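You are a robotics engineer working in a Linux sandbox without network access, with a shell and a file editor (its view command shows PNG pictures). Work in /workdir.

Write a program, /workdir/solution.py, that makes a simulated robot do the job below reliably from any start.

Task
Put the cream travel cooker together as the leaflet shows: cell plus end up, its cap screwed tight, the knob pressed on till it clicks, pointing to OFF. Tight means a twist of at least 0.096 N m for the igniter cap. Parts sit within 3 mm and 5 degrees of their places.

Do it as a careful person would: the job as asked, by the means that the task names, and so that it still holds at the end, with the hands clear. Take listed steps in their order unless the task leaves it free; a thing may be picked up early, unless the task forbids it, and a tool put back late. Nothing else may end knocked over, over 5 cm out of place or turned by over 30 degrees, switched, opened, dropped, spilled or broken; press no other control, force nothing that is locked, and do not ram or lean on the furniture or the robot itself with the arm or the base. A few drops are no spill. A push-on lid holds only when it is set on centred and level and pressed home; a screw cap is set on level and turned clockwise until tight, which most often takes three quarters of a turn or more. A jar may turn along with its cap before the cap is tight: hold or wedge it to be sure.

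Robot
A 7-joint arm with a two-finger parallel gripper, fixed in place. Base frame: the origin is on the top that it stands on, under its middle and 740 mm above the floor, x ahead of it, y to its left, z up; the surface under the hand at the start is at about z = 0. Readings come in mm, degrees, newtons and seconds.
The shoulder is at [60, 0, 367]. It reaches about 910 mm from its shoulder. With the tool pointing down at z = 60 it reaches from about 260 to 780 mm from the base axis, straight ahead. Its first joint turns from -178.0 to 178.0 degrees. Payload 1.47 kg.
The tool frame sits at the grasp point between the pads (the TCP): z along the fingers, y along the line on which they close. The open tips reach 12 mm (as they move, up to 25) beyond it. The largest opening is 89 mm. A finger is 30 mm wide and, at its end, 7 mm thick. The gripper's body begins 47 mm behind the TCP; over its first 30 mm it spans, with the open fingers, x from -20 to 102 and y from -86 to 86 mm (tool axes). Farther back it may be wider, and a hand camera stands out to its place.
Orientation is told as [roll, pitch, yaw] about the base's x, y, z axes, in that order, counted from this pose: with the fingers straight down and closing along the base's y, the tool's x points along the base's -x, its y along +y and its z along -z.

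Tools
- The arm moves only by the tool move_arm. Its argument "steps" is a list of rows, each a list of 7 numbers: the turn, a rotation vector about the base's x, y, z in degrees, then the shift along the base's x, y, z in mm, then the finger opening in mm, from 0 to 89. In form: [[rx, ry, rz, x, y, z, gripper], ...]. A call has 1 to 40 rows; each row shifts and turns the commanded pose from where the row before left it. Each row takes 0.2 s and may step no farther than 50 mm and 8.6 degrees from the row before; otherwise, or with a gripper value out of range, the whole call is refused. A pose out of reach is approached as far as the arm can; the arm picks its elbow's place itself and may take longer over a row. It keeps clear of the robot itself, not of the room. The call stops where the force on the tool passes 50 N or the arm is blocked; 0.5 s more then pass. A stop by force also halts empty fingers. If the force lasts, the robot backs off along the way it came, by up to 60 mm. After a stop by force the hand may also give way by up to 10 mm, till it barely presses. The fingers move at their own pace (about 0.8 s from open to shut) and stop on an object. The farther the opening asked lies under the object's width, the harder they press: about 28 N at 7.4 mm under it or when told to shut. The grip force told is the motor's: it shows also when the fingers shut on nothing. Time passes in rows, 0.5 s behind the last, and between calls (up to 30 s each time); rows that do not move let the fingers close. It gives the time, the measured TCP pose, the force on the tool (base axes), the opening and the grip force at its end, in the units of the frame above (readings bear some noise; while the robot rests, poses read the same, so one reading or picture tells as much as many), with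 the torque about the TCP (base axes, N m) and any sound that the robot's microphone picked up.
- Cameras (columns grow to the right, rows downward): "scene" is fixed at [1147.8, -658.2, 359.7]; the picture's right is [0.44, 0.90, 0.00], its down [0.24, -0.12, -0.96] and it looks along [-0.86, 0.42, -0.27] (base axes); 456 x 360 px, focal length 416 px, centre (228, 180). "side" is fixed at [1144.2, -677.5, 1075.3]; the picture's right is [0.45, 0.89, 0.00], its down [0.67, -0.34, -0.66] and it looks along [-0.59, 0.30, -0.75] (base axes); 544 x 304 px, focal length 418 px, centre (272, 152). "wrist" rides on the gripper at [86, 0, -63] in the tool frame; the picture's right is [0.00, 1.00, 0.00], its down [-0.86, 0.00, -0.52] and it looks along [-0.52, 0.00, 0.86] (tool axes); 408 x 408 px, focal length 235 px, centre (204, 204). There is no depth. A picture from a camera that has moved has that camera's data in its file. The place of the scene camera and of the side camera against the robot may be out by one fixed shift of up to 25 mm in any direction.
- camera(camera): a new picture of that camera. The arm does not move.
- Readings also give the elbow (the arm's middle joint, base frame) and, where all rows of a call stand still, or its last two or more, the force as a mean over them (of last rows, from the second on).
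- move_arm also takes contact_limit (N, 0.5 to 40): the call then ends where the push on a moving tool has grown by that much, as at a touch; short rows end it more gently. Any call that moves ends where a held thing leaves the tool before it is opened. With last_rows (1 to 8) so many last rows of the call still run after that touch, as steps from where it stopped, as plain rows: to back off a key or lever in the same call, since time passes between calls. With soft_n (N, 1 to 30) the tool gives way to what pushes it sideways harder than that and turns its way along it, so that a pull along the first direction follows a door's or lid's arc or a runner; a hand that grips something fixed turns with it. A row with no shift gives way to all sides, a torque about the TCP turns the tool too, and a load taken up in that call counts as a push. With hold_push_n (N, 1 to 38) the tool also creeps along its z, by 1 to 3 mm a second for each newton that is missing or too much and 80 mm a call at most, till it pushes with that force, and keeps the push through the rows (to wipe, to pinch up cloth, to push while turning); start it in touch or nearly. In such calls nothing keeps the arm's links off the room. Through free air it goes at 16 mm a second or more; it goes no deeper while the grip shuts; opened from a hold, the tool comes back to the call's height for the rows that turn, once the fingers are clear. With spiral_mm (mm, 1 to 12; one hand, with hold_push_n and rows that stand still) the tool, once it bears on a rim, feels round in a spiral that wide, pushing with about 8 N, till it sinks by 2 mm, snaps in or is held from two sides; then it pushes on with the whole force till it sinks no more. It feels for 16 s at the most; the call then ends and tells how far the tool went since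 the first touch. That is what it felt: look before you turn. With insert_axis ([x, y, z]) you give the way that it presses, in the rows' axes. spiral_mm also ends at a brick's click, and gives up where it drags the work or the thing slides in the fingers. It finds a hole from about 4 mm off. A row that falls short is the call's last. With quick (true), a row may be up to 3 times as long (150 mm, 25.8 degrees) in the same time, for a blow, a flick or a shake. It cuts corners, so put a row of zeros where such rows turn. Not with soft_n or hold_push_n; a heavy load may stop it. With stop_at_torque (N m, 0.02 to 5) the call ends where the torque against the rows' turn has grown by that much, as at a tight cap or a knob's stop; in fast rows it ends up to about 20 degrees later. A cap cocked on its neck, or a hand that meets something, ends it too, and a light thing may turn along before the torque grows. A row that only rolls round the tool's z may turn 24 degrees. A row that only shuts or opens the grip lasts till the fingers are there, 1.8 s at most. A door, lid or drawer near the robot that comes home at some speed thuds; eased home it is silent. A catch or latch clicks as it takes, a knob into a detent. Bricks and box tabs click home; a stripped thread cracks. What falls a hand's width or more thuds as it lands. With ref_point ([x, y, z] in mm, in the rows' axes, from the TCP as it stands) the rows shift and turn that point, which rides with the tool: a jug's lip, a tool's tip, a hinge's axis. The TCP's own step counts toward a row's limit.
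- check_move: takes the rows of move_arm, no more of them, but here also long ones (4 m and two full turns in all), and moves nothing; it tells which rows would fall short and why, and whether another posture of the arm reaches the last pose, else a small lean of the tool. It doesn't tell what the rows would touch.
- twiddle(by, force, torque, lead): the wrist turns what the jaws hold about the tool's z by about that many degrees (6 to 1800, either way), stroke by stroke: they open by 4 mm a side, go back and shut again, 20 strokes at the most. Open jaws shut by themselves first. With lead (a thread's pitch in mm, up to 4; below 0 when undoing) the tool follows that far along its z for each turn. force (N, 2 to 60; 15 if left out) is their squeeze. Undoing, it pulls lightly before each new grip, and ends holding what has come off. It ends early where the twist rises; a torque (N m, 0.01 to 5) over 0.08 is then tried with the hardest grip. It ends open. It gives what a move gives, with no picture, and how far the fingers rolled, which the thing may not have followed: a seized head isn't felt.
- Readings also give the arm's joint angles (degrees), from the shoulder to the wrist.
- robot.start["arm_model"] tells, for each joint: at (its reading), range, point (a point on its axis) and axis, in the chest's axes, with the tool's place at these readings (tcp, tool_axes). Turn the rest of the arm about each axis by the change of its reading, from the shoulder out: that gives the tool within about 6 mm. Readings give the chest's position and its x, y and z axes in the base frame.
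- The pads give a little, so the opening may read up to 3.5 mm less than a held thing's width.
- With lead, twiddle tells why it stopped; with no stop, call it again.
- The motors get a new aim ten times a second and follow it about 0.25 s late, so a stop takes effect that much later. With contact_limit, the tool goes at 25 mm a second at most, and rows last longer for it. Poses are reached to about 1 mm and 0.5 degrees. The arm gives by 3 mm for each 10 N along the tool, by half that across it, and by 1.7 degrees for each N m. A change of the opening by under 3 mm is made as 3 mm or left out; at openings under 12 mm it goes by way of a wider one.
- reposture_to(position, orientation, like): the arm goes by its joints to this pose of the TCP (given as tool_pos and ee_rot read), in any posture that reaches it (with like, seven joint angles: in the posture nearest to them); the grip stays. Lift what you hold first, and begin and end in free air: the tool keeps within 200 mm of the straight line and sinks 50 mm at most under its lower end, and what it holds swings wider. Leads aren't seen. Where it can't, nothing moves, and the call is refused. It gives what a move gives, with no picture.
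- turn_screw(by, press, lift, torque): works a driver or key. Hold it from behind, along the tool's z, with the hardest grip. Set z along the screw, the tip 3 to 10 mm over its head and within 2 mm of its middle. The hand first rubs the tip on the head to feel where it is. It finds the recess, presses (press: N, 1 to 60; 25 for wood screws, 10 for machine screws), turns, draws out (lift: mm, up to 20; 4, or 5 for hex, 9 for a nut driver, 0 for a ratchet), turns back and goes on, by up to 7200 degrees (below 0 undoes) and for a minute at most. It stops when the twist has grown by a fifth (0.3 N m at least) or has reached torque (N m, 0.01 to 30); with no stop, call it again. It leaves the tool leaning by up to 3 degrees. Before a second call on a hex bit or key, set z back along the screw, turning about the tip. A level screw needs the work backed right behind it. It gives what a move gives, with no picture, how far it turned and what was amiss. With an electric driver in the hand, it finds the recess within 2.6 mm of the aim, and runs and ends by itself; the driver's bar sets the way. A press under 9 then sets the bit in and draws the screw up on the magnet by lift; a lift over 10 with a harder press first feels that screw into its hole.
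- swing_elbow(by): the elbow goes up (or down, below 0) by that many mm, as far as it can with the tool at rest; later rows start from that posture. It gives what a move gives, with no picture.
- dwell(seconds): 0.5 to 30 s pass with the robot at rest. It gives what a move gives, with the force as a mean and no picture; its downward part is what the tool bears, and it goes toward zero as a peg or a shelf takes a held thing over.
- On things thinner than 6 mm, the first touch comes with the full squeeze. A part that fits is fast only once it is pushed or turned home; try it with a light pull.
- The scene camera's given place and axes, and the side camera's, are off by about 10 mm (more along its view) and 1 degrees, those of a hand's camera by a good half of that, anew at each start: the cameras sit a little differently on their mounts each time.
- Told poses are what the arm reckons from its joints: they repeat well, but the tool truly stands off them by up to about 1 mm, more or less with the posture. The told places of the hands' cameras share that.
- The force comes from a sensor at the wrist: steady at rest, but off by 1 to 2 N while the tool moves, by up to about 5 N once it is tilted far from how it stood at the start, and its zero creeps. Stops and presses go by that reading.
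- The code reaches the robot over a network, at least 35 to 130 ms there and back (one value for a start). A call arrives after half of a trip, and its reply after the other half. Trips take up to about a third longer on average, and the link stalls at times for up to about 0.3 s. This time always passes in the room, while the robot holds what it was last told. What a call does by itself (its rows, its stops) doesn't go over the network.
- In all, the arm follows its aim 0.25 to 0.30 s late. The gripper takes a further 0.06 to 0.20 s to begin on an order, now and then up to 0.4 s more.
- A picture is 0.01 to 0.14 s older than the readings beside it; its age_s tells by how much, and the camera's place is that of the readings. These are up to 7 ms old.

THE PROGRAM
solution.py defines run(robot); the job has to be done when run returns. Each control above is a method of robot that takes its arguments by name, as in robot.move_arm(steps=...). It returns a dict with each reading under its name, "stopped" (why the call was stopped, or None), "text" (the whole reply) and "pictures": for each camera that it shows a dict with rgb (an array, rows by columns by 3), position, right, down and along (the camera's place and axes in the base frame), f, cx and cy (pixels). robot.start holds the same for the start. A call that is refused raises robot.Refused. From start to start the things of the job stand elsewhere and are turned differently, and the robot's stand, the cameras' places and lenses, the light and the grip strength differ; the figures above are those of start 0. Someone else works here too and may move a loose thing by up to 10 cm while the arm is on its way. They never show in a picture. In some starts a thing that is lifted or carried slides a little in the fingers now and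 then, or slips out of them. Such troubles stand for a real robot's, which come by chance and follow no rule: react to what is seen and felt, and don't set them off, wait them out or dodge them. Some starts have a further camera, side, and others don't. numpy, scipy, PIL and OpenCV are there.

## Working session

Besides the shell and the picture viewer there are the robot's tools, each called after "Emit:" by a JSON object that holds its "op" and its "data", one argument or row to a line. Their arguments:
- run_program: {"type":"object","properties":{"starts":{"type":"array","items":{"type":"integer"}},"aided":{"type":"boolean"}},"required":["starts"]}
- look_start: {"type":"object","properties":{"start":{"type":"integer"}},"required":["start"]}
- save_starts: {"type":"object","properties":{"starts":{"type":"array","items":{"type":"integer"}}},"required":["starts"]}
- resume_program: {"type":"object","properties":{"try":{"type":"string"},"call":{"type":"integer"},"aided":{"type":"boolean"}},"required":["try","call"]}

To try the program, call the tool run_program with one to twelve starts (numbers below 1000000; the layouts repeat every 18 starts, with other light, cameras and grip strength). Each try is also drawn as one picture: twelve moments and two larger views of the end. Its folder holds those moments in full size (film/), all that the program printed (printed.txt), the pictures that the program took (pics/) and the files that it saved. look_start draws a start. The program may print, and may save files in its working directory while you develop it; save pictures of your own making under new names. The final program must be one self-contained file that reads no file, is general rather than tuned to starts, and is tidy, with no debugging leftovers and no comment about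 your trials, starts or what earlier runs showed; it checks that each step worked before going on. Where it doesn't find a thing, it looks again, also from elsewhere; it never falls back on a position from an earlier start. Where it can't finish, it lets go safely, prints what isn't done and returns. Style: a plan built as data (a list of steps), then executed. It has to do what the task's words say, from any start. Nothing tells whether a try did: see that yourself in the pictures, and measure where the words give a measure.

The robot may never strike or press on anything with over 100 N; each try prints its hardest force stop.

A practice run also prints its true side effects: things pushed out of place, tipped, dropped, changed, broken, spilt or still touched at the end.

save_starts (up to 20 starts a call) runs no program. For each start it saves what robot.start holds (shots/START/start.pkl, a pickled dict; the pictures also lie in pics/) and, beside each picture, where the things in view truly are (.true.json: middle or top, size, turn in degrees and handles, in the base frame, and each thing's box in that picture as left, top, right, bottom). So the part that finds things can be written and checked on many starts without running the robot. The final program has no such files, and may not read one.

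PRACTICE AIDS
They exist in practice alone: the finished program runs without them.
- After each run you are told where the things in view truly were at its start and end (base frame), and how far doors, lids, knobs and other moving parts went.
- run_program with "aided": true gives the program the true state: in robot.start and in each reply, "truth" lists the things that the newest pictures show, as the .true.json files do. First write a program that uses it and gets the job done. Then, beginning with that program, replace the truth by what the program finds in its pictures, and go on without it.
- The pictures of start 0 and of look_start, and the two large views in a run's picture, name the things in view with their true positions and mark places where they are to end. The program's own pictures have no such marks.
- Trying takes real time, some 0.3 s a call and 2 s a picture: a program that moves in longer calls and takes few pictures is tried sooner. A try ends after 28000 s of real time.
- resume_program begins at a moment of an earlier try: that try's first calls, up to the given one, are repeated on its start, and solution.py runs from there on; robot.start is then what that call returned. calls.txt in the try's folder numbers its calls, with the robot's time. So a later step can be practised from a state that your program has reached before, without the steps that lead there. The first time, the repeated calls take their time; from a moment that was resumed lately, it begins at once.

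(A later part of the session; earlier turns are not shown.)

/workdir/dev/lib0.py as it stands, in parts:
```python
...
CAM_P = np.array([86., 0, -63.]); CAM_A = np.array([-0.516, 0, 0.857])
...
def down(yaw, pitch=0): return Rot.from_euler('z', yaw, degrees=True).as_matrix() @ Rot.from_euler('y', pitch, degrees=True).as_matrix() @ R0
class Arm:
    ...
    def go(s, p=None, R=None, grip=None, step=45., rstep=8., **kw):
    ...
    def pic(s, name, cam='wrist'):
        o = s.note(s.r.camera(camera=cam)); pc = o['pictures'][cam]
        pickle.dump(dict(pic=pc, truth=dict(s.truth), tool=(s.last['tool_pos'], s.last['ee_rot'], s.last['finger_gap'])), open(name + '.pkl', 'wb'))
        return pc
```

Emit:
{"op": "run_program", "data": {
  "starts": [0],
  "aided": true
}}

```text
start 0: the program ran to its end; ended at 25 s after 25 calls; force stops 0; side effects: none; picture: runs/003_start0/film.png
truly, at the start (base frame, mm): cream travel cooker middle [316.0, -312.0, 42.0], turned -7.0 degrees; steel spill bowl middle [561.0, -279.0, 21.0], turned 1.0 degrees; grey burner middle [697.0, -256.0, 27.0], turned -130.0 degrees; brass flame crown middle [674.0, -341.0, 14.0], turned 1.0 degrees; black trivet middle [8.0, -337.0, 35.0], turned 27.0 degrees; igniter cell middle [524.0, -402.0, 33.0], turned 1.0 degrees; igniter cap middle [606.0, -416.0, 16.0], turned 91.0 degrees; red gas knob middle [667.0, -409.0, 15.0], turned 51.0 degrees; cooker leaflet middle [493.0, 10.0, 133.0], turned 14.0 degrees; second draining tray middle [602.0, -326.0, 6.0], turned 1.0 degrees
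truly, at the end (base frame, mm): cream travel cooker middle [316.0, -312.0, 42.0], turned -7.0 degrees; steel spill bowl middle [561.0, -279.0, 21.0], turned 1.0 degrees; grey burner middle [697.0, -256.0, 27.0], turned -130.0 degrees; brass flame crown middle [674.0, -341.0, 14.0], turned 1.0 degrees; black trivet middle [8.0, -337.0, 35.0], turned 27.0 degrees; igniter cell middle [524.0, -402.0, 33.0], turned 1.0 degrees; igniter cap middle [606.0, -416.0, 16.0], turned 91.0 degrees; red gas knob middle [667.0, -409.0, 15.0], turned 51.0 degrees; cooker leaflet middle [493.0, 10.0, 133.0], turned 14.0 degrees; second draining tray middle [602.0, -326.0, 6.0], turned 1.0 degrees; cell holder middle [524.0, -402.0, 15.0], turned 1.0 degrees
rce', 'wrist_torque', 'finger_gap', 'grasp_force', 'joint angles', 'elbow', "joints allow a turn about the tool's z of", 'chest position', 'chest axes', 'truth', 'pictures']) dict_keys([])
t4.7 want [ 543.2 -191.4  247.5] at [542.9, -191.0, 248.7] [0.0, -27.8, 104.0] F [-0.1, -0.2, 0.2] T [0.01, -0.04, 0.0] gap 88.8 0.1 q [-51.5, 31.3, 26.9, 91.6, 7.5, 78.4, 47.4] STOP None
t6.8 want [354.3 -53.9 243.9] at [353.5, -53.4, 243.8] [0.0, -27.8, 104.0] F [-0.3, -0.4, 0.3] T [0.03, -0.06, -0.02] gap 88.8 0.1 q [-57.4, -14.8, 31.0, 144.7, 29.4, 71.0, 32.1] STOP None
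t8.2 want [451.4 -29.7 243.9] at [450.6, -28.8, 244.3] [0.2, -27.8, 104.0] F [-0.3, -0.1, 0.1] T [-0.02, -0.06, -0.02] gap 88.8 0.0 q [-52.9, 2.9, 36.5, 129.5, 24.3, 65.3, 46.1] STOP None
t9.6 want [548.4  -5.5 243.9] at [548.2, -4.7, 244.0] [0.2, -27.7, 104.0] F [0.3, -0.1, -0.1] T [0.02, 0.03, 0.02] gap 88.8 0.1 q [-43.7, 21.0, 36.1, 110.5, 14.7, 64.2, 59.9] STOP None
t10.9 want [645.4  18.7 243.9] at [644.5, 19.6, 243.3] [0.2, -27.7, 104.0] F [0.0, -0.5, -0.4] T [0.08, -0.03, -0.01] gap 88.8 0.1 q [-32.8, 39.1, 34.3, 85.3, 5.8, 69.8, 70.3] STOP None
t13.9 want [363.  -88.8 172.7] at [363.1, -88.4, 173.0] [0.0, -27.8, 104.0] F [0.1, -0.1, 0.3] T [-0.01, 0.0, 0.02] gap 88.8 0.0 q [-61.4, 1.7, 32.7, 143.8, 23.1, 56.7, 30.9] STOP None
t16.1 want [460.1 -64.6 172.7] at [459.5, -64.7, 172.7] [0.0, -27.8, 104.0] F [0.2, -0.4, -0.1] T [0.05, 0.02, 0.02] gap 88.8 0.1 q [-53.2, 16.1, 33.9, 128.6, 17.3, 54.9, 44.8] STOP None
t17.6 want [557.1 -40.4 172.7] at [555.8, -39.8, 172.7] [0.1, -27.8, 104.0] F [0.0, -0.2, 0.0] T [0.03, 0.0, 0.01] gap 88.8 0.1 q [-44.0, 31.0, 33.3, 109.4, 9.7, 57.4, 57.1] STOP None
t19.1 want [654.1 -16.2 172.7] at [652.9, -15.7, 172.9] [0.1, -27.9, 104.1] F [-0.5, 0.4, 0.5] T [-0.05, -0.08, -0.01] gap 88.8 0.0 q [-33.0, 47.1, 31.3, 83.3, 3.6, 65.5, 65.8] STOP None
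t20.5 want [612.3 -55.2 133.4] at [611.0, -54.8, 134.3] [-0.1, -10.0, 104.0] F [-0.4, -0.1, 0.2] T [0.01, -0.05, 0.0] gap 88.8 0.0 q [-30.0, 35.9, 24.1, 104.1, -6.4, 46.6, 71.0] STOP None
t23.1 want [ 418.2 -103.5  133.4] at [418.0, -102.9, 133.7] [0.0, -10.1, 104.1] F [0.0, -0.2, 0.1] T [0.02, -0.01, 0.0] gap 88.8 0.1 q [-46.5, 8.4, 26.7, 144.2, 8.2, 34.2, 49.1] STOP None
t24.6 want [ 432.8 -161.8  283.4] at [432.2, -161.8, 284.4] [-0.1, -10.0, 104.0] F [0.1, 0.0, 0.2] T [0.0, 0.01, 0.01] gap 88.8 0.1 q [-49.5, -4.7, 21.8, 128.2, 10.3, 63.2, 42.8] STOP None
taken dict_keys(['stopped', 'text', 'taken', 'truth', 'pictures'])
```

```bash
cd /workdir; ls runs/003_start0 runs/003_start0/*/; head -c 3500 runs/003_start0/printed.txt | tail -c 1800; cat > dev/mont.py <<'E'
import sys,pickle,numpy as np
from PIL import Image
def load(f):
    return Image.fromarray(pickle.load(open(f,'rb'))['pic']['rgb']) if f.endswith('pkl') else Image.open(f).convert('RGB')
out,n,sc=sys.argv[1],int(sys.argv[2]),float(sys.argv[3]); ims=[load(f) for f in sys.argv[4:]]
ims=[i.resize((int(i.width*sc),int(i.height*sc)),Image.LANCZOS) for i in ims]
w=max(i.width for i in ims);h=max(i.height for i in ims)
M=Image.new('RGB',(w*n,h*((len(ims)+n-1)//n)))
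for k,i in enumerate(ims): M.paste(i,((k%n)*w,(k//n)*h))
M.save(out)
E
d=runs/003_start0; f=$(dirname $(find $d -name leaf_00.pkl)); python3 dev/mont.py /tmp/a.png 2 2 $f/leaf_0?.pkl;  python3 dev/mont.py /tmp/b.png 2 2 $f/leaf_1?.pkl; python3 dev/mont.py /tmp/c.png 2 2 $f/leaf_2?.pkl
```

```text
runs/003_start0:
calls.txt
film
film.png
leaf_00.pkl
leaf_01.pkl
leaf_02.pkl
leaf_03.pkl
leaf_10.pkl
leaf_11.pkl
leaf_12.pkl
leaf_13.pkl
leaf_20.pkl
leaf_21.pkl
leaf_all.pkl
pics
printed.txt
solution.py

runs/003_start0/film/:
00_0s.png
01_0s.png
02_7s.png
03_7s.png
04_14s.png
05_14s.png
06_19s.png
07_19s.png
08_25s.png
09_25s.png
10_25s.png
11_25s.png

runs/003_start0/pics/:
000_scene.json
000_scene.png
000_side.json
000_side.png
000_wrist.json
000_wrist.png
003_wrist.json
003_wrist.png
006_wrist.json
006_wrist.png
008_wrist.json
008_wrist.png
010_wrist.json
010_wrist.png
012_wrist.json
012_wrist.png
015_wrist.json
015_wrist.png
017_wrist.json
017_wrist.png
019_wrist.json
019_wrist.png
022_wrist.json
022_wrist.png
024_wrist.json
024_wrist.png
026_wrist.json
026_wrist.png
029_wrist.json
029_wrist.png
st_torque: [0.07, -0.03, 0.0]
finger_gap: 88.8
grasp_force: 0.0
joint angles: [-45.8, 16.5, 22.7, 96.2, -6.7, 68.4, 54.5]
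elbow: [164.9, -79.0, 634.0]
joints allow a turn about the tool's z of: [120.0, -260.0]
chest position: [-0.0, -0.0, 367.1]
chest axes: [[1.0, 0.0, 0.0], [0.0, 1.0, 0.0], [0.0, 0.0, 1.0]]
dict_keys(['stopped', 'text', 'time', 'tool_pos', 'ee_rot', 'ft_force', 'wrist_torque', 'finger_gap', 'grasp_force', 'joint angles', 'elbow', "joints allow a turn about the tool's z of", 'chest position', 'chest axes', 'truth', 'pictures']) dict_keys([])
t4.7 want [ 543.2 -191.4  247.5] at [542.9, -191.0, 248.7] [0.0, -27.8, 104.0] F [-0.1, -0.2, 0.2] T [0.01, -0.04, 0.0] gap 88.8 0.1 q [-51.5, 31.3, 26.9, 91.6, 7.5, 78.4, 47.4] STOP None
t6.8 want [354.3 -53.9 243.9] at [353.5, -53.4, 243.8] [0.0, -27.8, 104.0] F [-0.3, -0.4, 0.3] T [0.03, -0.06, -0.02] gap 88.8 0.1 q [-57.4, -14.8, 31.0, 144.7, 29.4, 71.0, 32.1] STOP None
t8.2 want [451.4 -29.7 243.9] at [450.6, -28.8, 244.3] [0.2, -27.8, 104.0] F [-0.3, -0.1, 0.1] T [-0.02, -0.06, -0.02] gap 88.8 0.0 q [-52.9, 2.9, 36.5, 129.5, 24.3, 65.3, 46.1] STOP None
t9.6 want [548.4  -5.5 243.9] at [548.2, -4.7, 244.0] [0.2, -27.7, 104.0] F [0.3, -0.1, -0.1] T [0.02, 0.03, 0.02] gap 88.8 0.1 q [-43.7, 21.0, 36.1, 110.5, 14.7, 64.2, 59.9] STOP None
t10.9 want [645.4  18.7 243.9] at [644.5, 19.6, 243.3] [0.2, -27.7, 104.0] F [0.0, -0.5, -0.4] T [0.08, -0.03, -0.01] gap 88.8 0.1 q [-32.8, 39.1, 34.3, 85.3, 5.8, 69.8, 70.3] STOP None
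t13.9 want [363.  -88.8 172.7] at [363.1, -88.4, 173.0] [0.0, -27.8, 104.0] F [0.1, -0.1, 0.3] T [-0.01, 0.0, 0.02] gap 88.8 0.0 q [-61.4, 1.7, 32.7, 143.8, 23.1, 56.7, 30.9] STOP None
t16.1 want [460.1 -64.6 172.7] at [459.5, -64.7, 172.7] [0.0, -27.8, 104.0] F [0.2, -0.4, -0.1] T [0.05, 0.02, 0.0
```

View /tmp/a.png

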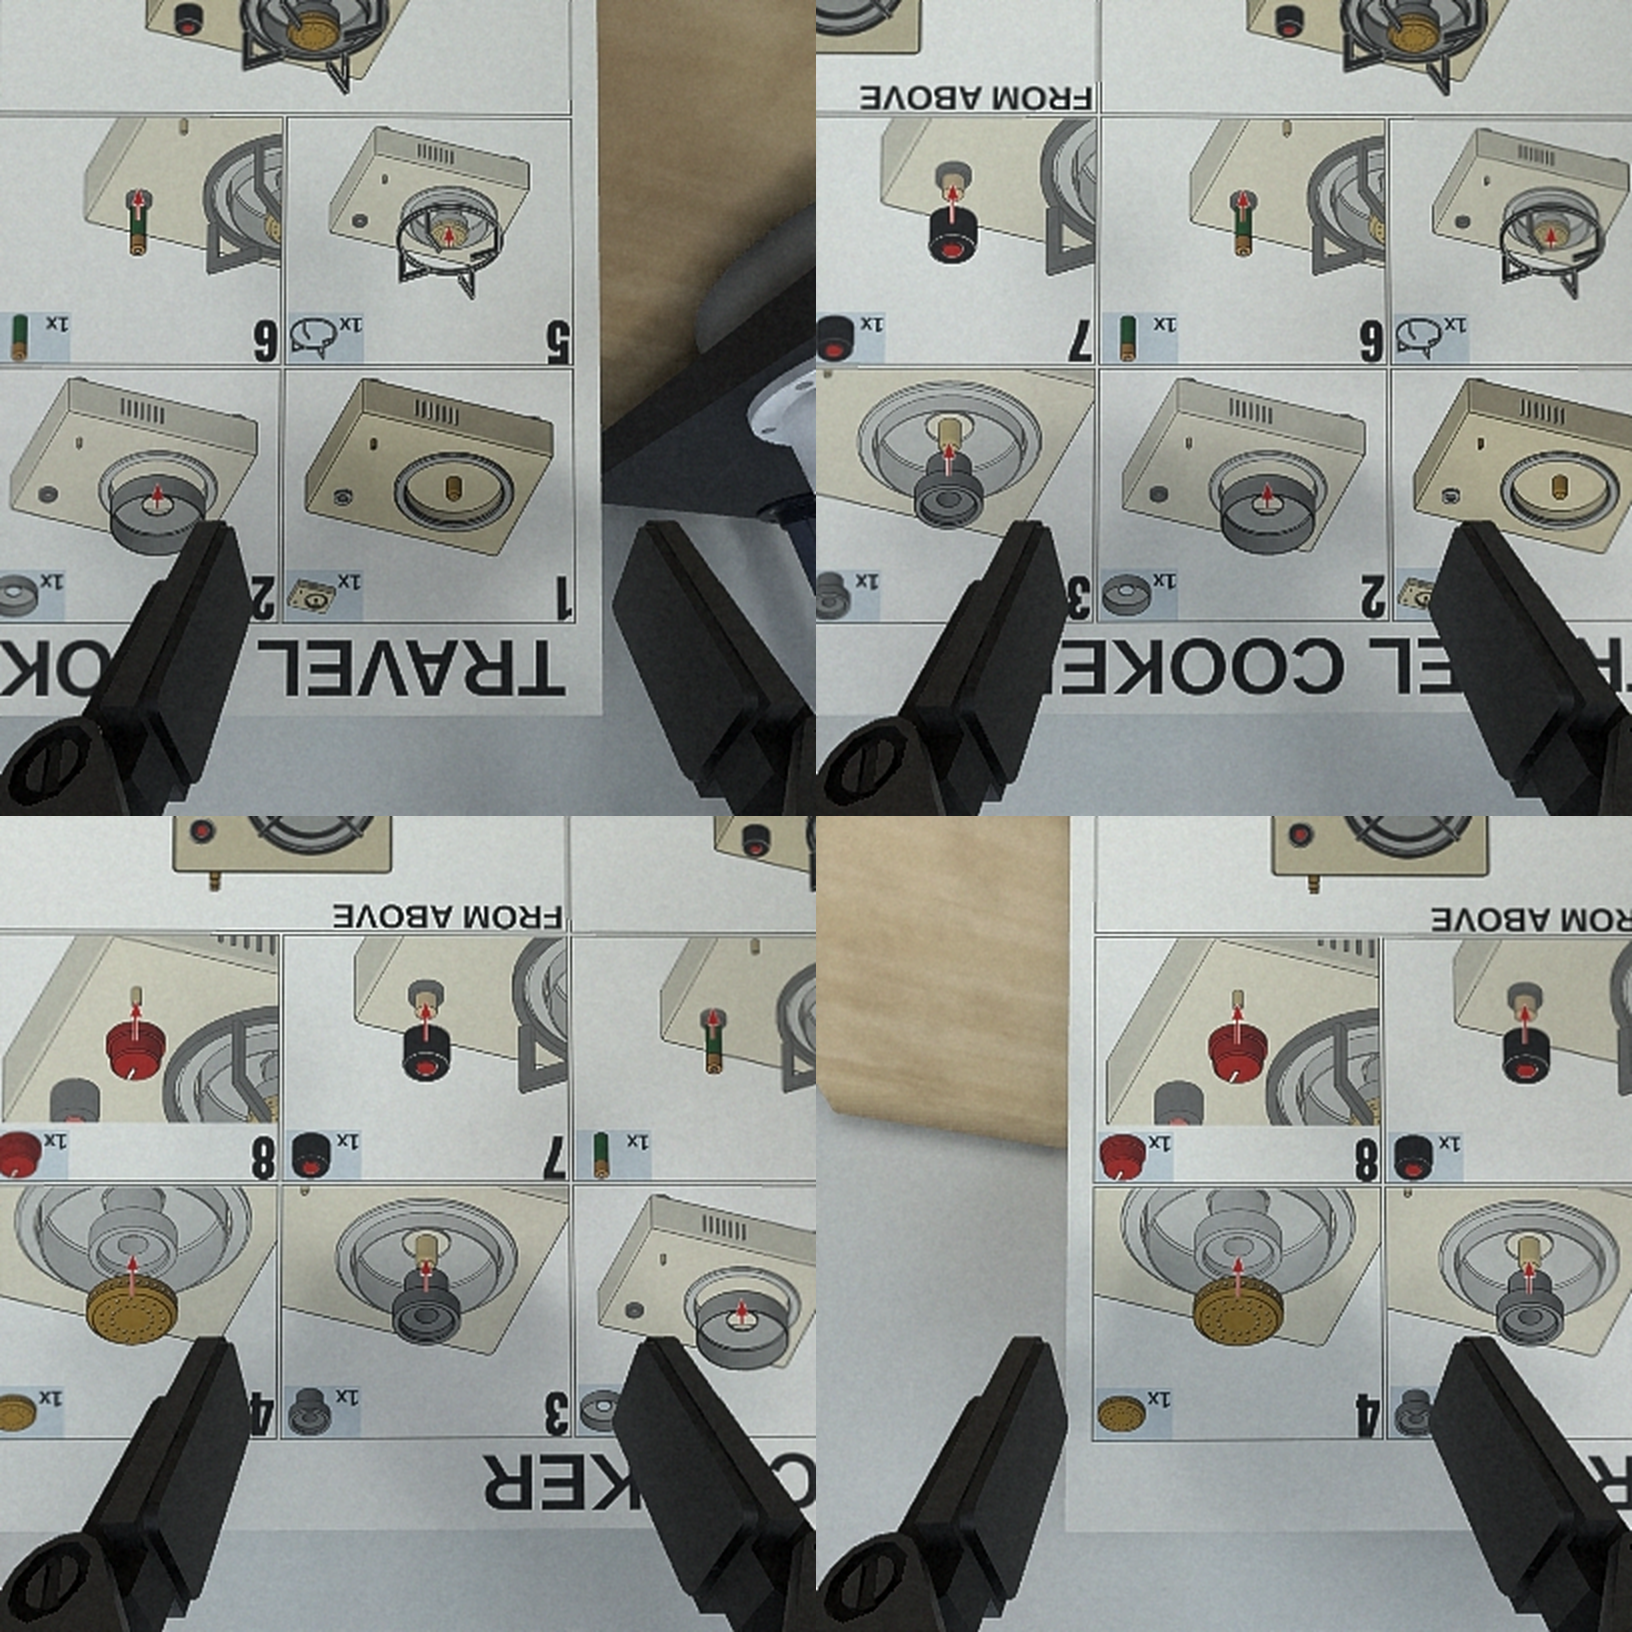

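View /tmp/c.png

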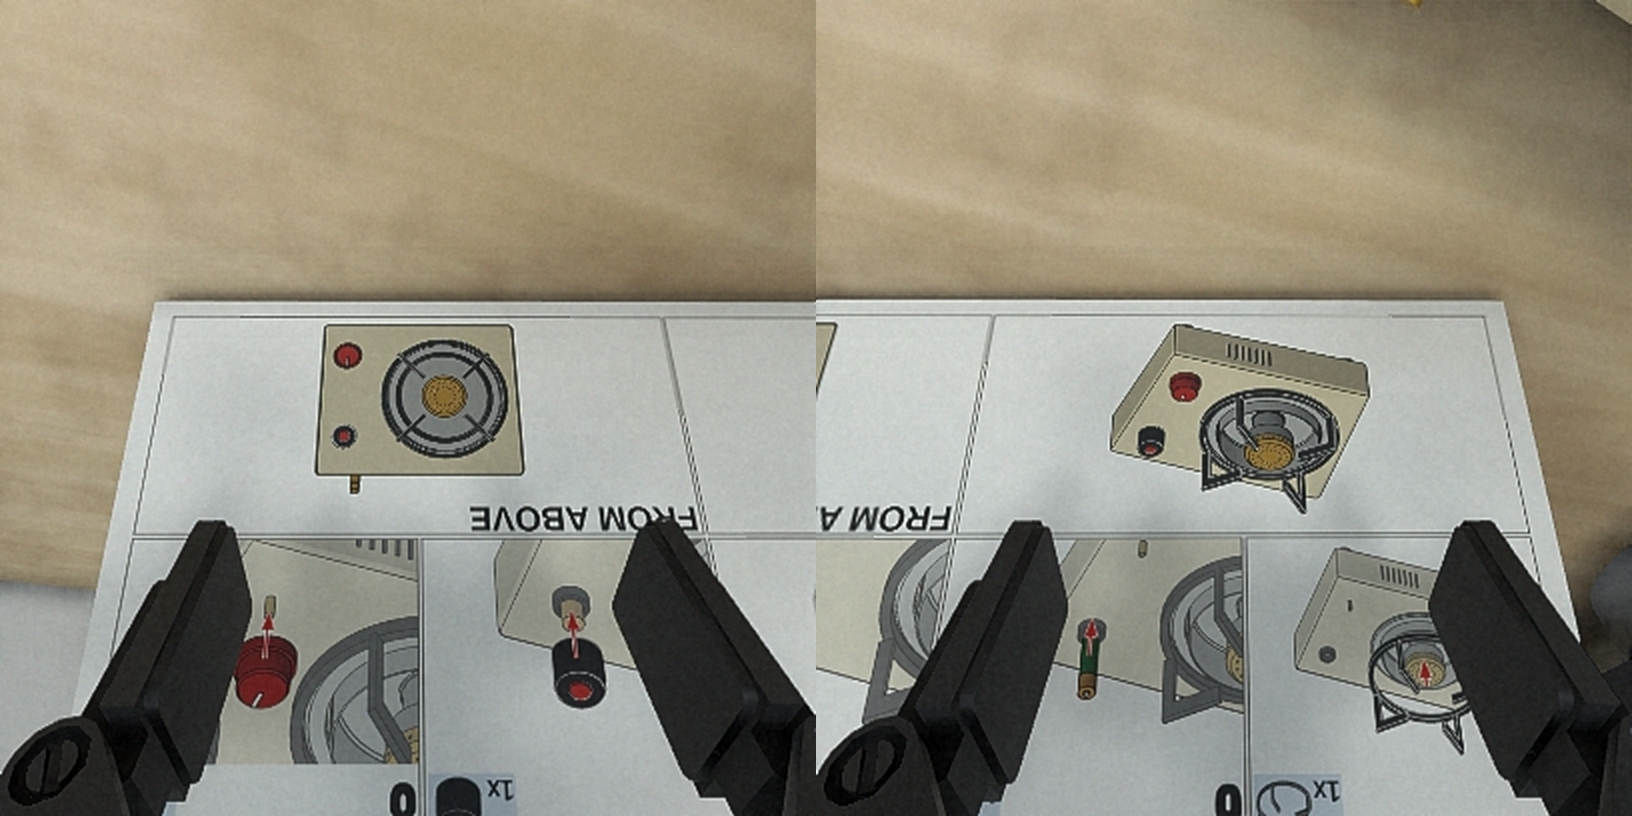

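```bash
cd /workdir; cat dev/lib0.py > solution.py; cat >> solution.py <<'E'
def run(robot):
    a = Arm(robot); T = a.truth
    C = T['cream travel cooker']; c = np.array(C['centre']); y = C['yaw']; c[2] = 0
    u = np.array([np.cos(np.radians(y)), np.sin(np.radians(y)), 0]); v = np.array([-u[1], u[0], 0]); z = np.array([0, 0, 1.])
    def top(n): return np.array(T[n]['centre'][:2] + [T[n]['foot_top_z'][1]])
    tg = dict(cooker=(c + z * 70, 300), well=(c - u * 30 - v * 11 + z * 70, 170), stem=(c + u * 95 - v * 70 + z * 80, 110), tube=(c + u * 95 + v * 45 + z * 78, 110),
              cell=(top('igniter cell'), 110), cap=(top('igniter cap'), 135), knob=(top('red gas knob'), 110), crown=(top('brass flame crown'), 130), burner=(top('grey burner'), 120), bowl=(top('steel spill bowl'), 160), tray=(top('second draining tray'), 300))
    for k, (yaw, pitch) in enumerate(((-60, 0), (-120, 0), (-180, 0))):
        names = list(tg) if k % 2 == 0 else list(tg)[::-1]
        for n in names:
            if n in ('burner', 'bowl', 'tray') and yaw == -60: continue
            R = down(yaw, pitch); t, d = tg[n]
            p = t - R @ (CAM_P + CAM_A * d)
            h = max(a.p[2], p[2], 130)
            a.go([a.p[0], a.p[1], h]); a.go([p[0], p[1], h], R); a.go(p, R); robot.dwell(seconds=0.5)
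            a.pic(f'{n}_{k}')
    a.go([a.p[0], a.p[1], 200])
    for n, yaw, pitch, d in (('burner', -180, -30, 150), ('crown', -180, -30, 150), ('knob', -180, -35, 130), ('cap', -180, -35, 150), ('cell', -180, -35, 130), ('tube', -180, -35, 120), ('stem', -180, -35, 110), ('stem', -180, 25, 125),('stem', -90, -35, 110), ('well', -90, -35, 180), ('well', -90, 25, 180)):
        R = down(yaw, pitch); t = tg[n][0]
        p = t - R @ (CAM_P + CAM_A * d) + z * 8
        a.go([a.p[0], a.p[1], 170]); a.go([p[0], p[1], 170], R); a.go(p, R); robot.dwell(seconds=0.5); a.pic(f'{n}_s{-yaw}_{pitch}')
    for k, (yaw, pitch, d) in enumerate(((-90, 0, 200), (-40, 0, 200), (-70, -35, 200))):
        R = down(yaw, pitch); t = top('black trivet') - z * 30
        p = t - R @ (CAM_P + CAM_A * d) + z * 8
        a.go([a.p[0], a.p[1], 170]); a.go([p[0], p[1], 170], R); a.go(p, R); robot.dwell(seconds=0.5); a.pic(f'trivet_{k}')
E
```

```text
(no output)
```

Emit:
{"op": "run_program", "data": {
  "starts": [10],
  "aided": true
}}

```text
start 10: the program ran to its end; ended at 215 s after 221 calls; force stops 0; side effects: none; picture: runs/004_start10/film.png
truly, at the start (base frame, mm): cream travel cooker middle [324.0, -397.0, 42.0], turned 94.0 degrees; steel spill bowl middle [273.0, -155.0, 21.0], turned 91.0 degrees; grey burner middle [225.0, -38.0, 27.0], turned 91.0 degrees; brass flame crown middle [334.0, -42.0, 14.0], turned 91.0 degrees; black trivet middle [301.0, -699.0, 35.0], turned 108.0 degrees; igniter cell middle [397.0, -190.0, 33.0], turned 91.0 degrees; igniter cap middle [418.0, -111.0, 16.0], turned -138.0 degrees; red gas knob middle [416.0, -41.0, 15.0], turned 96.0 degrees; cell holder middle [397.0, -190.0, 15.0], turned 91.0 degrees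; cooker leaflet middle [3.0, -350.0, 133.0], turned 76.0 degrees; second draining tray middle [320.0, -114.0, 6.0], turned 91.0 degrees
truly, at the end (base frame, mm): cream travel cooker middle [324.0, -397.0, 42.0], turned 94.0 degrees; steel spill bowl middle [273.0, -155.0, 21.0], turned 91.0 degrees; grey burner middle [225.0, -38.0, 27.0], turned 91.0 degrees; brass flame crown middle [334.0, -42.0, 14.0], turned 91.0 degrees; black trivet middle [301.0, -699.0, 35.0], turned 108.0 degrees; igniter cell middle [397.0, -190.0, 33.0], turned 91.0 degrees; igniter cap middle [418.0, -111.0, 16.0], turned -138.0 degrees; red gas knob middle [416.0, -41.0, 15.0], turned 96.0 degrees; cooker leaflet middle [3.0, -350.0, 133.0], turned 76.0 degrees; cell holder middle [397.0, -190.0, 15.0], turned 91.0 degrees
TOP None
t193.4 want [ 337.1 -368.2  148.8] at [328.9, -376.1, 409.3] [-34.2, 1.3, 1.4] F [-0.1, -0.4, 0.2] T [0.07, 0.01, 0.01] gap 88.8 0.1 q [-145.9, -90.1, 56.1, 129.4, 72.7, 81.9, 78.5] STOP None
t195.5 want [ 337.1 -368.2  170. ] at [328.2, -376.5, 429.6] [-34.1, 1.3, 1.4] F [0.0, -0.4, 0.3] T [0.07, 0.02, 0.0] gap 88.8 0.1 q [-147.6, -88.7, 53.6, 126.9, 70.9, 83.8, 78.3] STOP None
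t199.1 want [ 337.1 -458.5  170. ] at [328.6, -466.8, 429.5] [25.9, -0.7, 1.9] F [0.8, 0.4, 1.1] T [-0.12, 0.1, 0.04] gap 88.8 0.1 q [-78.7, 48.5, 40.0, 33.7, -13.1, 124.7, 127.6] STOP None
t199.9 want [ 337.1 -458.5  163.6] at [328.7, -466.6, 423.3] [25.8, -0.6, 2.0] F [0.4, 0.3, 1.2] T [-0.13, 0.07, 0.04] gap 88.8 0.1 q [-80.4, 46.9, 40.3, 38.1, -12.5, 122.3, 127.7] STOP None
t202.9 want [ 337.1 -458.5  170. ] at [328.0, -467.3, 430.2] [25.8, -0.7, 1.9] F [0.3, 0.4, 1.2] T [-0.16, 0.06, 0.02] gap 88.8 0.1 q [-78.2, 48.8, 39.5, 32.5, -13.2, 125.2, 127.4] STOP None
t203.9 want [ 301.  -681.8  170. ] at [326.1, -476.3, 429.5] [24.5, -0.5, 2.0] F [0.2, 0.6, 0.8] T [-0.15, 0.04, 0.02] gap 88.8 0.1 q [-73.8, 53.0, 36.7, 22.6, -15.1, 128.8, 125.3] STOP None
t204.8 want [ 301.  -681.8  152.4] at [325.3, -476.0, 412.4] [24.6, -0.4, 2.1] F [0.3, 0.5, 1.4] T [-0.15, 0.04, 0.02] gap 88.8 0.0 q [-80.8, 46.1, 38.2, 40.7, -12.1, 119.4, 126.1] STOP None
t207.0 want [ 301.  -681.8  170. ] at [326.8, -476.1, 429.3] [24.4, -0.6, 2.0] F [0.4, 0.6, 0.8] T [-0.14, 0.06, 0.02] gap 88.8 0.0 q [-74.6, 51.8, 35.8, 24.9, -13.7, 127.5, 125.3] STOP None
t207.9 want [ 287.8 -687.9  170. ] at [325.2, -475.2, 429.1] [24.5, -0.5, 3.6] F [0.3, 0.3, 0.9] T [-0.11, 0.05, 0.01] gap 88.8 0.1 q [-73.5, 52.4, 34.5, 23.5, -13.8, 128.6, 123.3] STOP None
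t208.8 want [ 287.8 -687.9  152.4] at [325.0, -475.0, 411.5] [24.5, -0.4, 3.5] F [0.1, 0.4, 1.3] T [-0.14, 0.02, 0.0] gap 88.8 0.1 q [-80.2, 45.5, 36.4, 41.4, -11.3, 119.1, 124.2] STOP None
t211.0 want [ 287.8 -687.9  170. ] at [325.4, -475.5, 427.5] [24.5, -0.6, 3.5] F [0.4, 0.2, 0.7] T [-0.08, 0.05, 0.02] gap 88.8 0.2 q [-75.1, 50.4, 34.6, 28.0, -12.7, 126.4, 123.6] STOP None
t212.9 want [ 274.9 -627.3  170. ] at [311.7, -414.9, 428.2] [-1.5, -25.0, -20.4] F [-0.1, -0.1, 0.6] T [0.01, 0.04, 0.01] gap 88.8 0.1 q [-109.6, -17.7, 38.9, 120.4, 33.9, 59.6, 116.5] STOP None
t214.0 want [ 274.9 -627.3  122.9] at [312.5, -415.0, 381.8] [-1.4, -24.9, -20.3] F [0.5, 0.3, 0.2] T [-0.03, 0.11, -0.03] gap 88.8 0.0 q [-108.1, -15.5, 39.9, 126.3, 35.0, 52.0, 114.3] STOP None
```

```bash
cd /workdir; python3 - <<'E'
import re,numpy as np
L=open('runs/004_start10/printed.txt').read().splitlines()
n=0
for i,l in enumerate(L):
    m=re.search(r'want \[(.*?)\] at \[(.*?)\]',l)
    w=np.array(m[1].split(),float);a=np.array(m[2].split(','),float)
    if np.linalg.norm(w-a)>4:
        if n==0: print(L[i-2]);print(L[i-1])
        print(i,l);n+=1
        if n>4:break
E
sed -n 1,12p runs/004_start10/calls.txt | cut -c1-300
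```

```text
t30.8 want [ 426.2 -125.2  130. ] at [425.9, -125.2, 130.4] [0.1, 0.0, -60.1] F [0.0, -0.1, 0.1] T [0.02, 0.03, -0.01] gap 88.8 0.1 q [-115.9, -47.8, 99.8, 140.8, 65.9, 53.1, 175.4] STOP None
t32.0 want [430.6 -66.3 130. ] at [431.4, -64.5, 130.3] [0.2, 0.1, -58.2] F [0.2, 0.1, 0.3] T [-0.01, 0.06, 0.0] gap 88.8 0.0 q [-102.5, -79.1, 90.7, 141.1, 83.9, 81.2, 175.2] STOP None
20 t32.9 want [430.6 -66.3  58.3] at [430.4, -68.1, 118.8] [0.2, 0.2, -59.3] F [0.0, 0.0, 0.5] T [-0.01, 0.02, -0.01] gap 88.8 0.2 q [-103.1, -89.9, 90.2, 141.0, 90.3, 90.0, 175.1] STOP None
21 t35.3 want [430.6 -66.3 130. ] at [429.9, -68.4, 190.8] [0.3, 0.1, -59.3] F [-0.3, -0.1, 0.5] T [0.0, -0.02, 0.0] gap 88.8 0.0 q [-103.9, -87.6, 78.3, 139.6, 79.8, 95.9, 175.0] STOP None
22 t36.3 want [343.5 -58.4 130. ] at [342.1, -60.9, 190.4] [0.5, 0.0, -59.3] F [-0.1, 0.3, 0.7] T [-0.05, 0.01, -0.01] gap 88.8 0.0 q [-90.7, -90.6, 74.4, 156.3, 76.3, 96.8, 171.6] STOP None
23 t37.4 want [343.5 -58.4  72.4] at [342.7, -60.3, 132.5] [0.2, 0.3, -59.3] F [0.2, -0.2, 0.2] T [0.02, 0.06, -0.02] gap 88.8 0.1 q [-89.4, -91.2, 87.1, 157.8, 87.9, 92.5, 172.1] STOP None
24 t40.7 want [343.5 -58.4 205.1] at [343.3, -60.2, 264.7] [0.3, 0.2, -59.2] F [0.2, 0.1, 0.1] T [-0.03, 0.03, 0.01] gap 88.8 0.0 q [-94.5, -87.6, 60.4, 150.0, 62.9, 102.3, 171.2] STOP None
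1 0.8 s move_arm
2 3.1 s move_arm
3 4.3 s move_arm
4 5.5 s dwell
5 5.6 s camera
6 6.5 s move_arm
7 7.9 s move_arm
8 9.3 s move_arm
9 10.4 s dwell
10 10.6 s camera
11 11.5 s move_arm
12 12.7 s move_arm
```

```bash
cd /workdir; cat > dev/lib0.py <<'E'
import numpy as np, pickle
from scipy.spatial.transform import Rotation as Rot
R0 = np.diag([-1., 1., -1.]); Z = np.array([0, 0, 1.])
CAM_P = np.array([86., 0, -63.]); CAM_A = np.array([-0.516, 0, 0.857])
def wrap(a): return (a + 180) % 360 - 180
def rotm(rpy): return Rot.from_euler('xyz', rpy, degrees=True).as_matrix() @ R0
def down(yaw, pitch=0): return rotm([0, pitch, yaw])
def azim(p): return np.degrees(np.arctan2(p[1], p[0] - 60))
class Arm:
    def __init__(s, robot):
        s.r = robot; s.last = robot.start; s.grip = min(89., s.last['finger_gap']); s.truth = {}; s.note(s.last); s.sync()
    def sync(s):
        s.p = np.array(s.last['tool_pos']); s.R = rotm(s.last['ee_rot']); s.pitch = s.last['ee_rot'][1]
        m = azim(s.p) + 180 - s.last['joint angles'][6]
        s.yaw = m + wrap(s.last['ee_rot'][2] - m)
    def home(s, p):
        az = azim(p)
        o = s.note(s.r.reposture_to(position=[float(v) for v in p], orientation=[0, 0, float(wrap(az + 180))], like=[float(az), 0, 0, 110, 0, 70, 0])); s.say(o); s.sync()
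    def note(s, o):
        if 'tool_pos' in o: s.last = o
        t = o.get('truth')
        if t:
            if isinstance(t, dict): t = t.get('things', [])
            for x in t: s.truth[x['name']] = x
        return o
    def go(s, p=None, yaw=None, pitch=None, grip=None, step=45., rstep=8., hold=0, **kw):
        p = s.p if p is None else np.array(p, float)
        if yaw is None: yaw = s.yaw
        m = azim(p) + 180; yaw = m + wrap(yaw - m)
        if pitch is None: pitch = s.pitch
        if grip is not None: s.grip = grip
        n = max(1, int(np.ceil(max(np.linalg.norm(p - s.p) / step, np.hypot(yaw - s.yaw, pitch - s.pitch) / rstep))))
        rows = []; R = s.R
        for i in range(1, n + 1):
            Rn = down(s.yaw + (yaw - s.yaw) * i / n, s.pitch + (pitch - s.pitch) * i / n)
            rows.append(list(Rot.from_matrix(Rn @ R.T).as_rotvec(degrees=True)) + list((p - s.p) / n) + [s.grip]); R = Rn
        rows += [[0] * 6 + [s.grip]] * hold
        while rows:
            o = s.note(s.r.move_arm(steps=[[float(v) for v in r] for r in rows[:40]], **kw)); rows = rows[40:]
            if o['stopped']: break
        s.p, s.R, s.yaw, s.pitch = p, R, yaw, pitch
        s.say(o, p)
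        if o['stopped'] or np.linalg.norm(p - o['tool_pos']) > 8: print(o['text']); s.sync()
        return o
    def say(s, o, p=None):
        print('t%.1f' % o['time'], 'want', None if p is None else np.round(p, 1), 'at', o['tool_pos'], o['ee_rot'], 'F', o['ft_force'], 'T', o['wrist_torque'], 'gap', o['finger_gap'], o['grasp_force'], 'q', o['joint angles'], 'STOP', o['stopped'])
    def pic(s, name, cam='wrist'):
        s.say(s.note(s.r.dwell(seconds=0.5)))
        o = s.note(s.r.camera(camera=cam)); pc = o['pictures'][cam]
        pickle.dump(dict(pic=pc, truth=dict(s.truth), tool=(s.last['tool_pos'], s.last['ee_rot'], s.last['finger_gap'])), open(name + '.pkl', 'wb'))
        return pc
E
cat dev/lib0.py > solution.py; cat >> solution.py <<'E'
def run(robot):
    a = Arm(robot); T = a.truth
    C = T['cream travel cooker']; c = np.array(C['centre']); y = C['yaw']; c[2] = 0
    u = np.array([np.cos(np.radians(y)), np.sin(np.radians(y)), 0]); v = np.array([-u[1], u[0], 0]); z = np.array([0, 0, 1.])
    a.home(a.p)
    def top(n): return np.array(T[n]['centre'][:2] + [T[n]['foot_top_z'][1]])
    tg = dict(cooker=(c + z * 70, 300), well=(c - u * 30 - v * 11 + z * 70, 170), stem=(c + u * 95 - v * 70 + z * 80, 110), tube=(c + u * 95 + v * 45 + z * 78, 110),
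              cell=(top('igniter cell'), 110), cap=(top('igniter cap'), 135), knob=(top('red gas knob'), 110), crown=(top('brass flame crown'), 130), burner=(top('grey burner'), 120), bowl=(top('steel spill bowl'), 160), tray=(top('second draining tray'), 300))
    for k, (yaw, pitch) in enumerate(((60, 0), (150, 0), (240, 0))):
        names = list(tg) if k % 2 == 0 else list(tg)[::-1]
        for n in names:
            R = down(yaw, pitch); t, d = tg[n]
            p = t - R @ (CAM_P + CAM_A * d)
            h = max(a.p[2], p[2], 130)
            a.go([a.p[0], a.p[1], h]); a.go([p[0], p[1], h], yaw, pitch); a.go(p)
            a.pic(f'{n}_{k}')
    a.go([a.p[0], a.p[1], 200])
    for n, yaw, pitch, d in (('burner', 180, -30, 150), ('crown', 180, -30, 150), ('knob', 180, -35, 130), ('cap', 180, -35, 150), ('cell', 180, -35, 130), ('tube', 180, -35, 120), ('stem', 180, -35, 110), ('stem', 180, 25, 125),('stem', 270, -35, 110), ('well', 180, -35, 180), ('well', 180, 25, 180)):
        R = down(yaw, pitch); t = tg[n][0]
        p = t - R @ (CAM_P + CAM_A * d) + z * 8
        a.go([a.p[0], a.p[1], 170]); a.go([p[0], p[1], 170], yaw, pitch); a.go(p); a.pic(f'{n}_s{yaw}_{pitch}')
    for k, (yaw, pitch, d) in enumerate(((110, 0, 200), (30, 0, 200), (110, 28, 200), (200, -35, 200))):
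        R = down(yaw, pitch); t = top('black trivet') - z * 30
        p = t - R @ (CAM_P + CAM_A * d) + z * 8
        a.go([a.p[0], a.p[1], 170]); a.go([p[0], p[1], 170], yaw, pitch); a.go(p); a.pic(f'trivet_{k}')
    print(' ' * 3000)
E
```

```text
(no output)
```

Emit:
{"op": "run_program", "data": {
  "starts": [10],
  "aided": true
}}

```text
start 10: the program ran to its end; ended at 242 s after 242 calls; force stops 0; side effects: none; picture: runs/005_start10/film.png
truly, at the start (base frame, mm): cream travel cooker middle [324.0, -397.0, 42.0], turned 94.0 degrees; steel spill bowl middle [273.0, -155.0, 21.0], turned 91.0 degrees; grey burner middle [225.0, -38.0, 27.0], turned 91.0 degrees; brass flame crown middle [334.0, -42.0, 14.0], turned 91.0 degrees; black trivet middle [301.0, -699.0, 35.0], turned 108.0 degrees; igniter cell middle [397.0, -190.0, 33.0], turned 91.0 degrees; igniter cap middle [418.0, -111.0, 16.0], turned -138.0 degrees; red gas knob middle [416.0, -41.0, 15.0], turned 96.0 degrees; cell holder middle [397.0, -190.0, 15.0], turned 91.0 degrees; cooker leaflet middle [3.0, -350.0, 133.0], turned 76.0 degrees; second draining tray middle [320.0, -114.0, 6.0], turned 91.0 degrees
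truly, at the end (base frame, mm): cream travel cooker middle [324.0, -397.0, 42.0], turned 94.0 degrees; steel spill bowl middle [273.0, -155.0, 21.0], turned 91.0 degrees; grey burner middle [225.0, -38.0, 27.0], turned 91.0 degrees; brass flame crown middle [334.0, -42.0, 14.0], turned 91.0 degrees; black trivet middle [301.0, -699.0, 35.0], turned 108.0 degrees; igniter cell middle [397.0, -190.0, 33.0], turned 91.0 degrees; igniter cap middle [418.0, -111.0, 16.0], turned -138.0 degrees; red gas knob middle [416.0, -41.0, 15.0], turned 96.0 degrees; first draining tray middle [301.0, -699.0, 6.0], turned 96.0 degrees; letter p block middle [218.0, -933.0, 13.0], turned 82.0 degrees; letter r block middle [156.0, -905.0, 13.0], turned 4.0 degrees; letter a block middle [156.0, -965.0, 13.0], turned -12.0 degrees; letter z block middle [218.0, -997.0, 13.0], turned 10.0 degrees; letter s block middle [94.0, -933.0, 13.0], turned 102.0 degrees; second letter tray middle [125.0, -965.0, 6.0], turned 90.0 degrees; letter i block middle [32.0, -905.0, 13.0], turned 173.0 degrees
```

```bash
cd /workdir; d=runs/005_start10; grep -v '^t' $d/printed.txt | head -20 | cut -c1-300; grep -B1 'want None' $d/printed.txt | sed -n '1,14p;110,140p' | cut -c1-220 | sed 's/ F .* q / q /'; python3 dev/mont.py /tmp/a.png 3 1.4 $d/{cooker_0,well_s180_25,well_s180_-35,stem_1,stem_s180_25,stem_s270_-35,tube_1,tube_s180_-35,trivet_2}.pkl; python3 dev/mont.py /tmp/b.png 3 1.4 $d/{bowl_1,burner_1,burner_s180_-30,crown_s180_-30,knob_1,knob_s180_-35,cap_s180_-35,cell_s180_-35,trivet_3}.pkl
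```

```text
ee_rot: [-0.2, -0.1, 60.0]
ft_force: [-0.2, 0.4, 0.7]
wrist_torque: [-0.05, 0.0, 0.0]
finger_gap: 88.8
grasp_force: 0.1
joint angles: [31.3, -48.2, -63.1, 180.3, -63.5, 47.9, 151.7]
elbow: [-89.0, -145.1, 580.1]
out of reach, approached as far as the arm can: row 3 (row 3: the arm would meet the robot's body; short by 12.0 mm and 0.0 degrees)
joints allow a turn about the tool's z of: [0.0, -330.0]
chest position: [0.0, 0.1, 366.9]
chest axes: [[1.0, 0.0, 0.0], [0.0, 1.0, 0.0], [0.0, 0.0, 1.0]]
ee_rot: [1.2, 0.3, 150.1]
ft_force: [-0.1, 0.0, 0.3]
wrist_torque: [0.0, 0.01, 0.0]
finger_gap: 88.8
grasp_force: 0.1
joint angles: [34.6, -85.9, -89.9, 163.5, -89.8, 86.8, 47.9]
elbow: [-151.2, -209.2, 388.1]
joints allow a turn about the tool's z of: [120.0, -220.0]
chest position: [0.0, 0.1, 366.9]
t3.3 want None at [275.5, -278.7, 372.1] [0.0, 0.0, 127.7] q [-50.0, -24.3, -1.9, 133.0, -0.8, 71.3, 0.8] STOP None
--
t7.9 want [ 289.6 -456.6  264.1] at [290.2, -456.8, 264.4] [0.1, 0.1, 60.0] q [-57.2, 11.6, -6.4, 113.4, 1.4, 55.1, 55.7] STOP None
t9.0 want None at [290.2, -456.5, 264.3] [0.0, 0.1, 60.0] q [-57.2, 11.5, -6.4, 113.5, 1.4, 55.0, 55.8] STOP None
--
t12.4 want [ 336.2 -427.6  152.7] at [337.2, -427.6, 153.3] [0.1, 0.1, 60.0] q [-56.2, 22.1, -0.9, 119.2, 0.3, 38.8, 62.7] STOP None
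t13.5 want None at [337.2, -427.3, 153.4] [0.0, 0.1, 60.0] q [-56.2, 22.0, -0.9, 119.3, 0.3, 38.6, 62.8] STOP None
--
t16.8 want [ 401.8 -272.   111.3] at [402.4, -271.8, 111.9] [0.1, 0.1, 60.0] q [-40.7, 17.6, 2.2, 135.8, -1.8, 26.7, 83.0] STOP None
t18.0 want None at [402.2, -271.4, 112.1] [0.0, 0.1, 60.0] q [-40.7, 17.5, 2.2, 135.9, -1.8, 26.6, 82.9] STOP None
--
t21.1 want [ 287.1 -280.   109.3] at [287.9, -280.2, 109.8] [0.0, 0.1, 60.0] q [-47.6, 7.9, -3.1, 151.5, 0.9, 20.6, 68.6] STOP None
t22.3 want None at [287.7, -279.9, 109.8] [0.0, 0.1, 60.0] q [-47.6, 7.8, -3.1, 151.6, 0.8, 20.5, 68.6] STOP None
--
--
t181.5 want [ 448.6 -111.    94.6] at [447.4, -111.0, 94.5] [0.2, -34.9, 179.9] q [115.5, -64.0, -115.3, 104.1, -52.3, 93.0, 24.5] STOP None
t182.6 want None at [447.4, -111.1, 95.0] [0.2, -34.9, 179.8] q [115.4, -64.0, -115.2, 104.2, -52.3, 92.9, 24.5] STOP None
--
t185.9 want [ 409.3 -190.   116.5] at [408.9, -189.6, 116.4] [0.1, -35.0, 179.8] q [103.2, -60.5, -112.8, 108.0, -54.9, 95.2, 16.7] STOP None
t187.1 want None at [408.6, -189.7, 116.7] [0.2, -34.9, 179.8] q [103.0, -60.4, -112.7, 108.2, -54.9, 95.1, 16.8] STOP None
--
t190.7 want [ 275.6 -305.4  132.4] at [274.5, -304.9, 132.6] [0.1, -34.9, 179.8] q [74.4, -53.1, -108.4, 121.5, -62.2, 93.0, 1.8] STOP None
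t191.8 want None at [274.7, -305.0, 132.6] [0.2, -34.8, 179.8] q [74.3, -53.0, -108.3, 121.6, -62.3, 92.9, 1.8] STOP None
--
t194.9 want [ 381.2 -297.3  130.4] at [381.0, -297.0, 131.1] [0.2, -35.0, 179.8] q [95.7, -59.3, -114.2, 102.1, -59.2, 98.1, 3.9] STOP None
t196.1 want None at [380.7, -296.9, 130.9] [0.2, -34.9, 179.8] q [95.6, -59.2, -114.1, 102.2, -59.2, 97.9, 3.9] STOP None
--
t200.4 want [ 349.1 -297.3  118.9] at [348.6, -297.5, 119.2] [0.1, 25.2, 179.8] q [36.1, -72.7, -104.4, 144.3, -90.5, 42.5, -1.8] STOP None
t201.5 want None at [348.4, -297.4, 119.5] [0.2, 25.2, 179.9] q [36.0, -72.6, -104.3, 144.4, -90.5, 42.5, -1.7] STOP None
--
t207.2 want [ 387.2 -303.4  130.4] at [386.5, -303.0, 130.5] [-0.2, -34.7, -89.8] q [70.0, -52.2, -101.6, 141.7, -105.3, 72.4, -52.7] STOP None
t208.4 want None at [386.6, -302.8, 130.6] [-0.1, -34.7, -89.8] q [69.9, -52.2, -101.5, 141.7, -105.4, 72.3, -52.8] STOP None
--
t213.3 want [ 395.  -426.2  148.8] at [395.4, -424.8, 149.4] [-0.1, -34.7, -179.9] q [102.1, -65.6, -118.7, 75.7, -65.8, 105.0, -13.8] STOP None
t214.4 want None at [394.4, -425.2, 149.2] [0.0, -34.7, -179.9] q [101.9, -65.6, -118.6, 75.9, -65.8, 104.9, -13.9] STOP None
--
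t218.6 want [ 304.7 -426.2  163.6] at [304.7, -425.1, 164.0] [0.0, 25.2, -179.9] q [34.0, -74.9, -97.5, 127.3, -71.1, 51.8, -25.9] STOP None
t219.7 want None at [304.4, -425.1, 163.9] [0.0, 25.2, -180.0] q [33.9, -74.9, -97.5, 127.4, -71.2, 51.8, -25.9] STOP None
--
stops so far: 4
t225.7 want None at [305.4, -689.3, 168.3] [0.0, 2.3, 116.3] q [100.2, -81.7, -117.7, 21.3, -61.4, 85.9, 2.7] STOP None
--
stops so far: 4
t230.1 want None at [295.8, -693.5, 163.2] [0.0, 2.4, 104.4] q [99.6, -81.8, -119.4, 21.4, -60.3, 85.1, 13.8] STOP None
--
```

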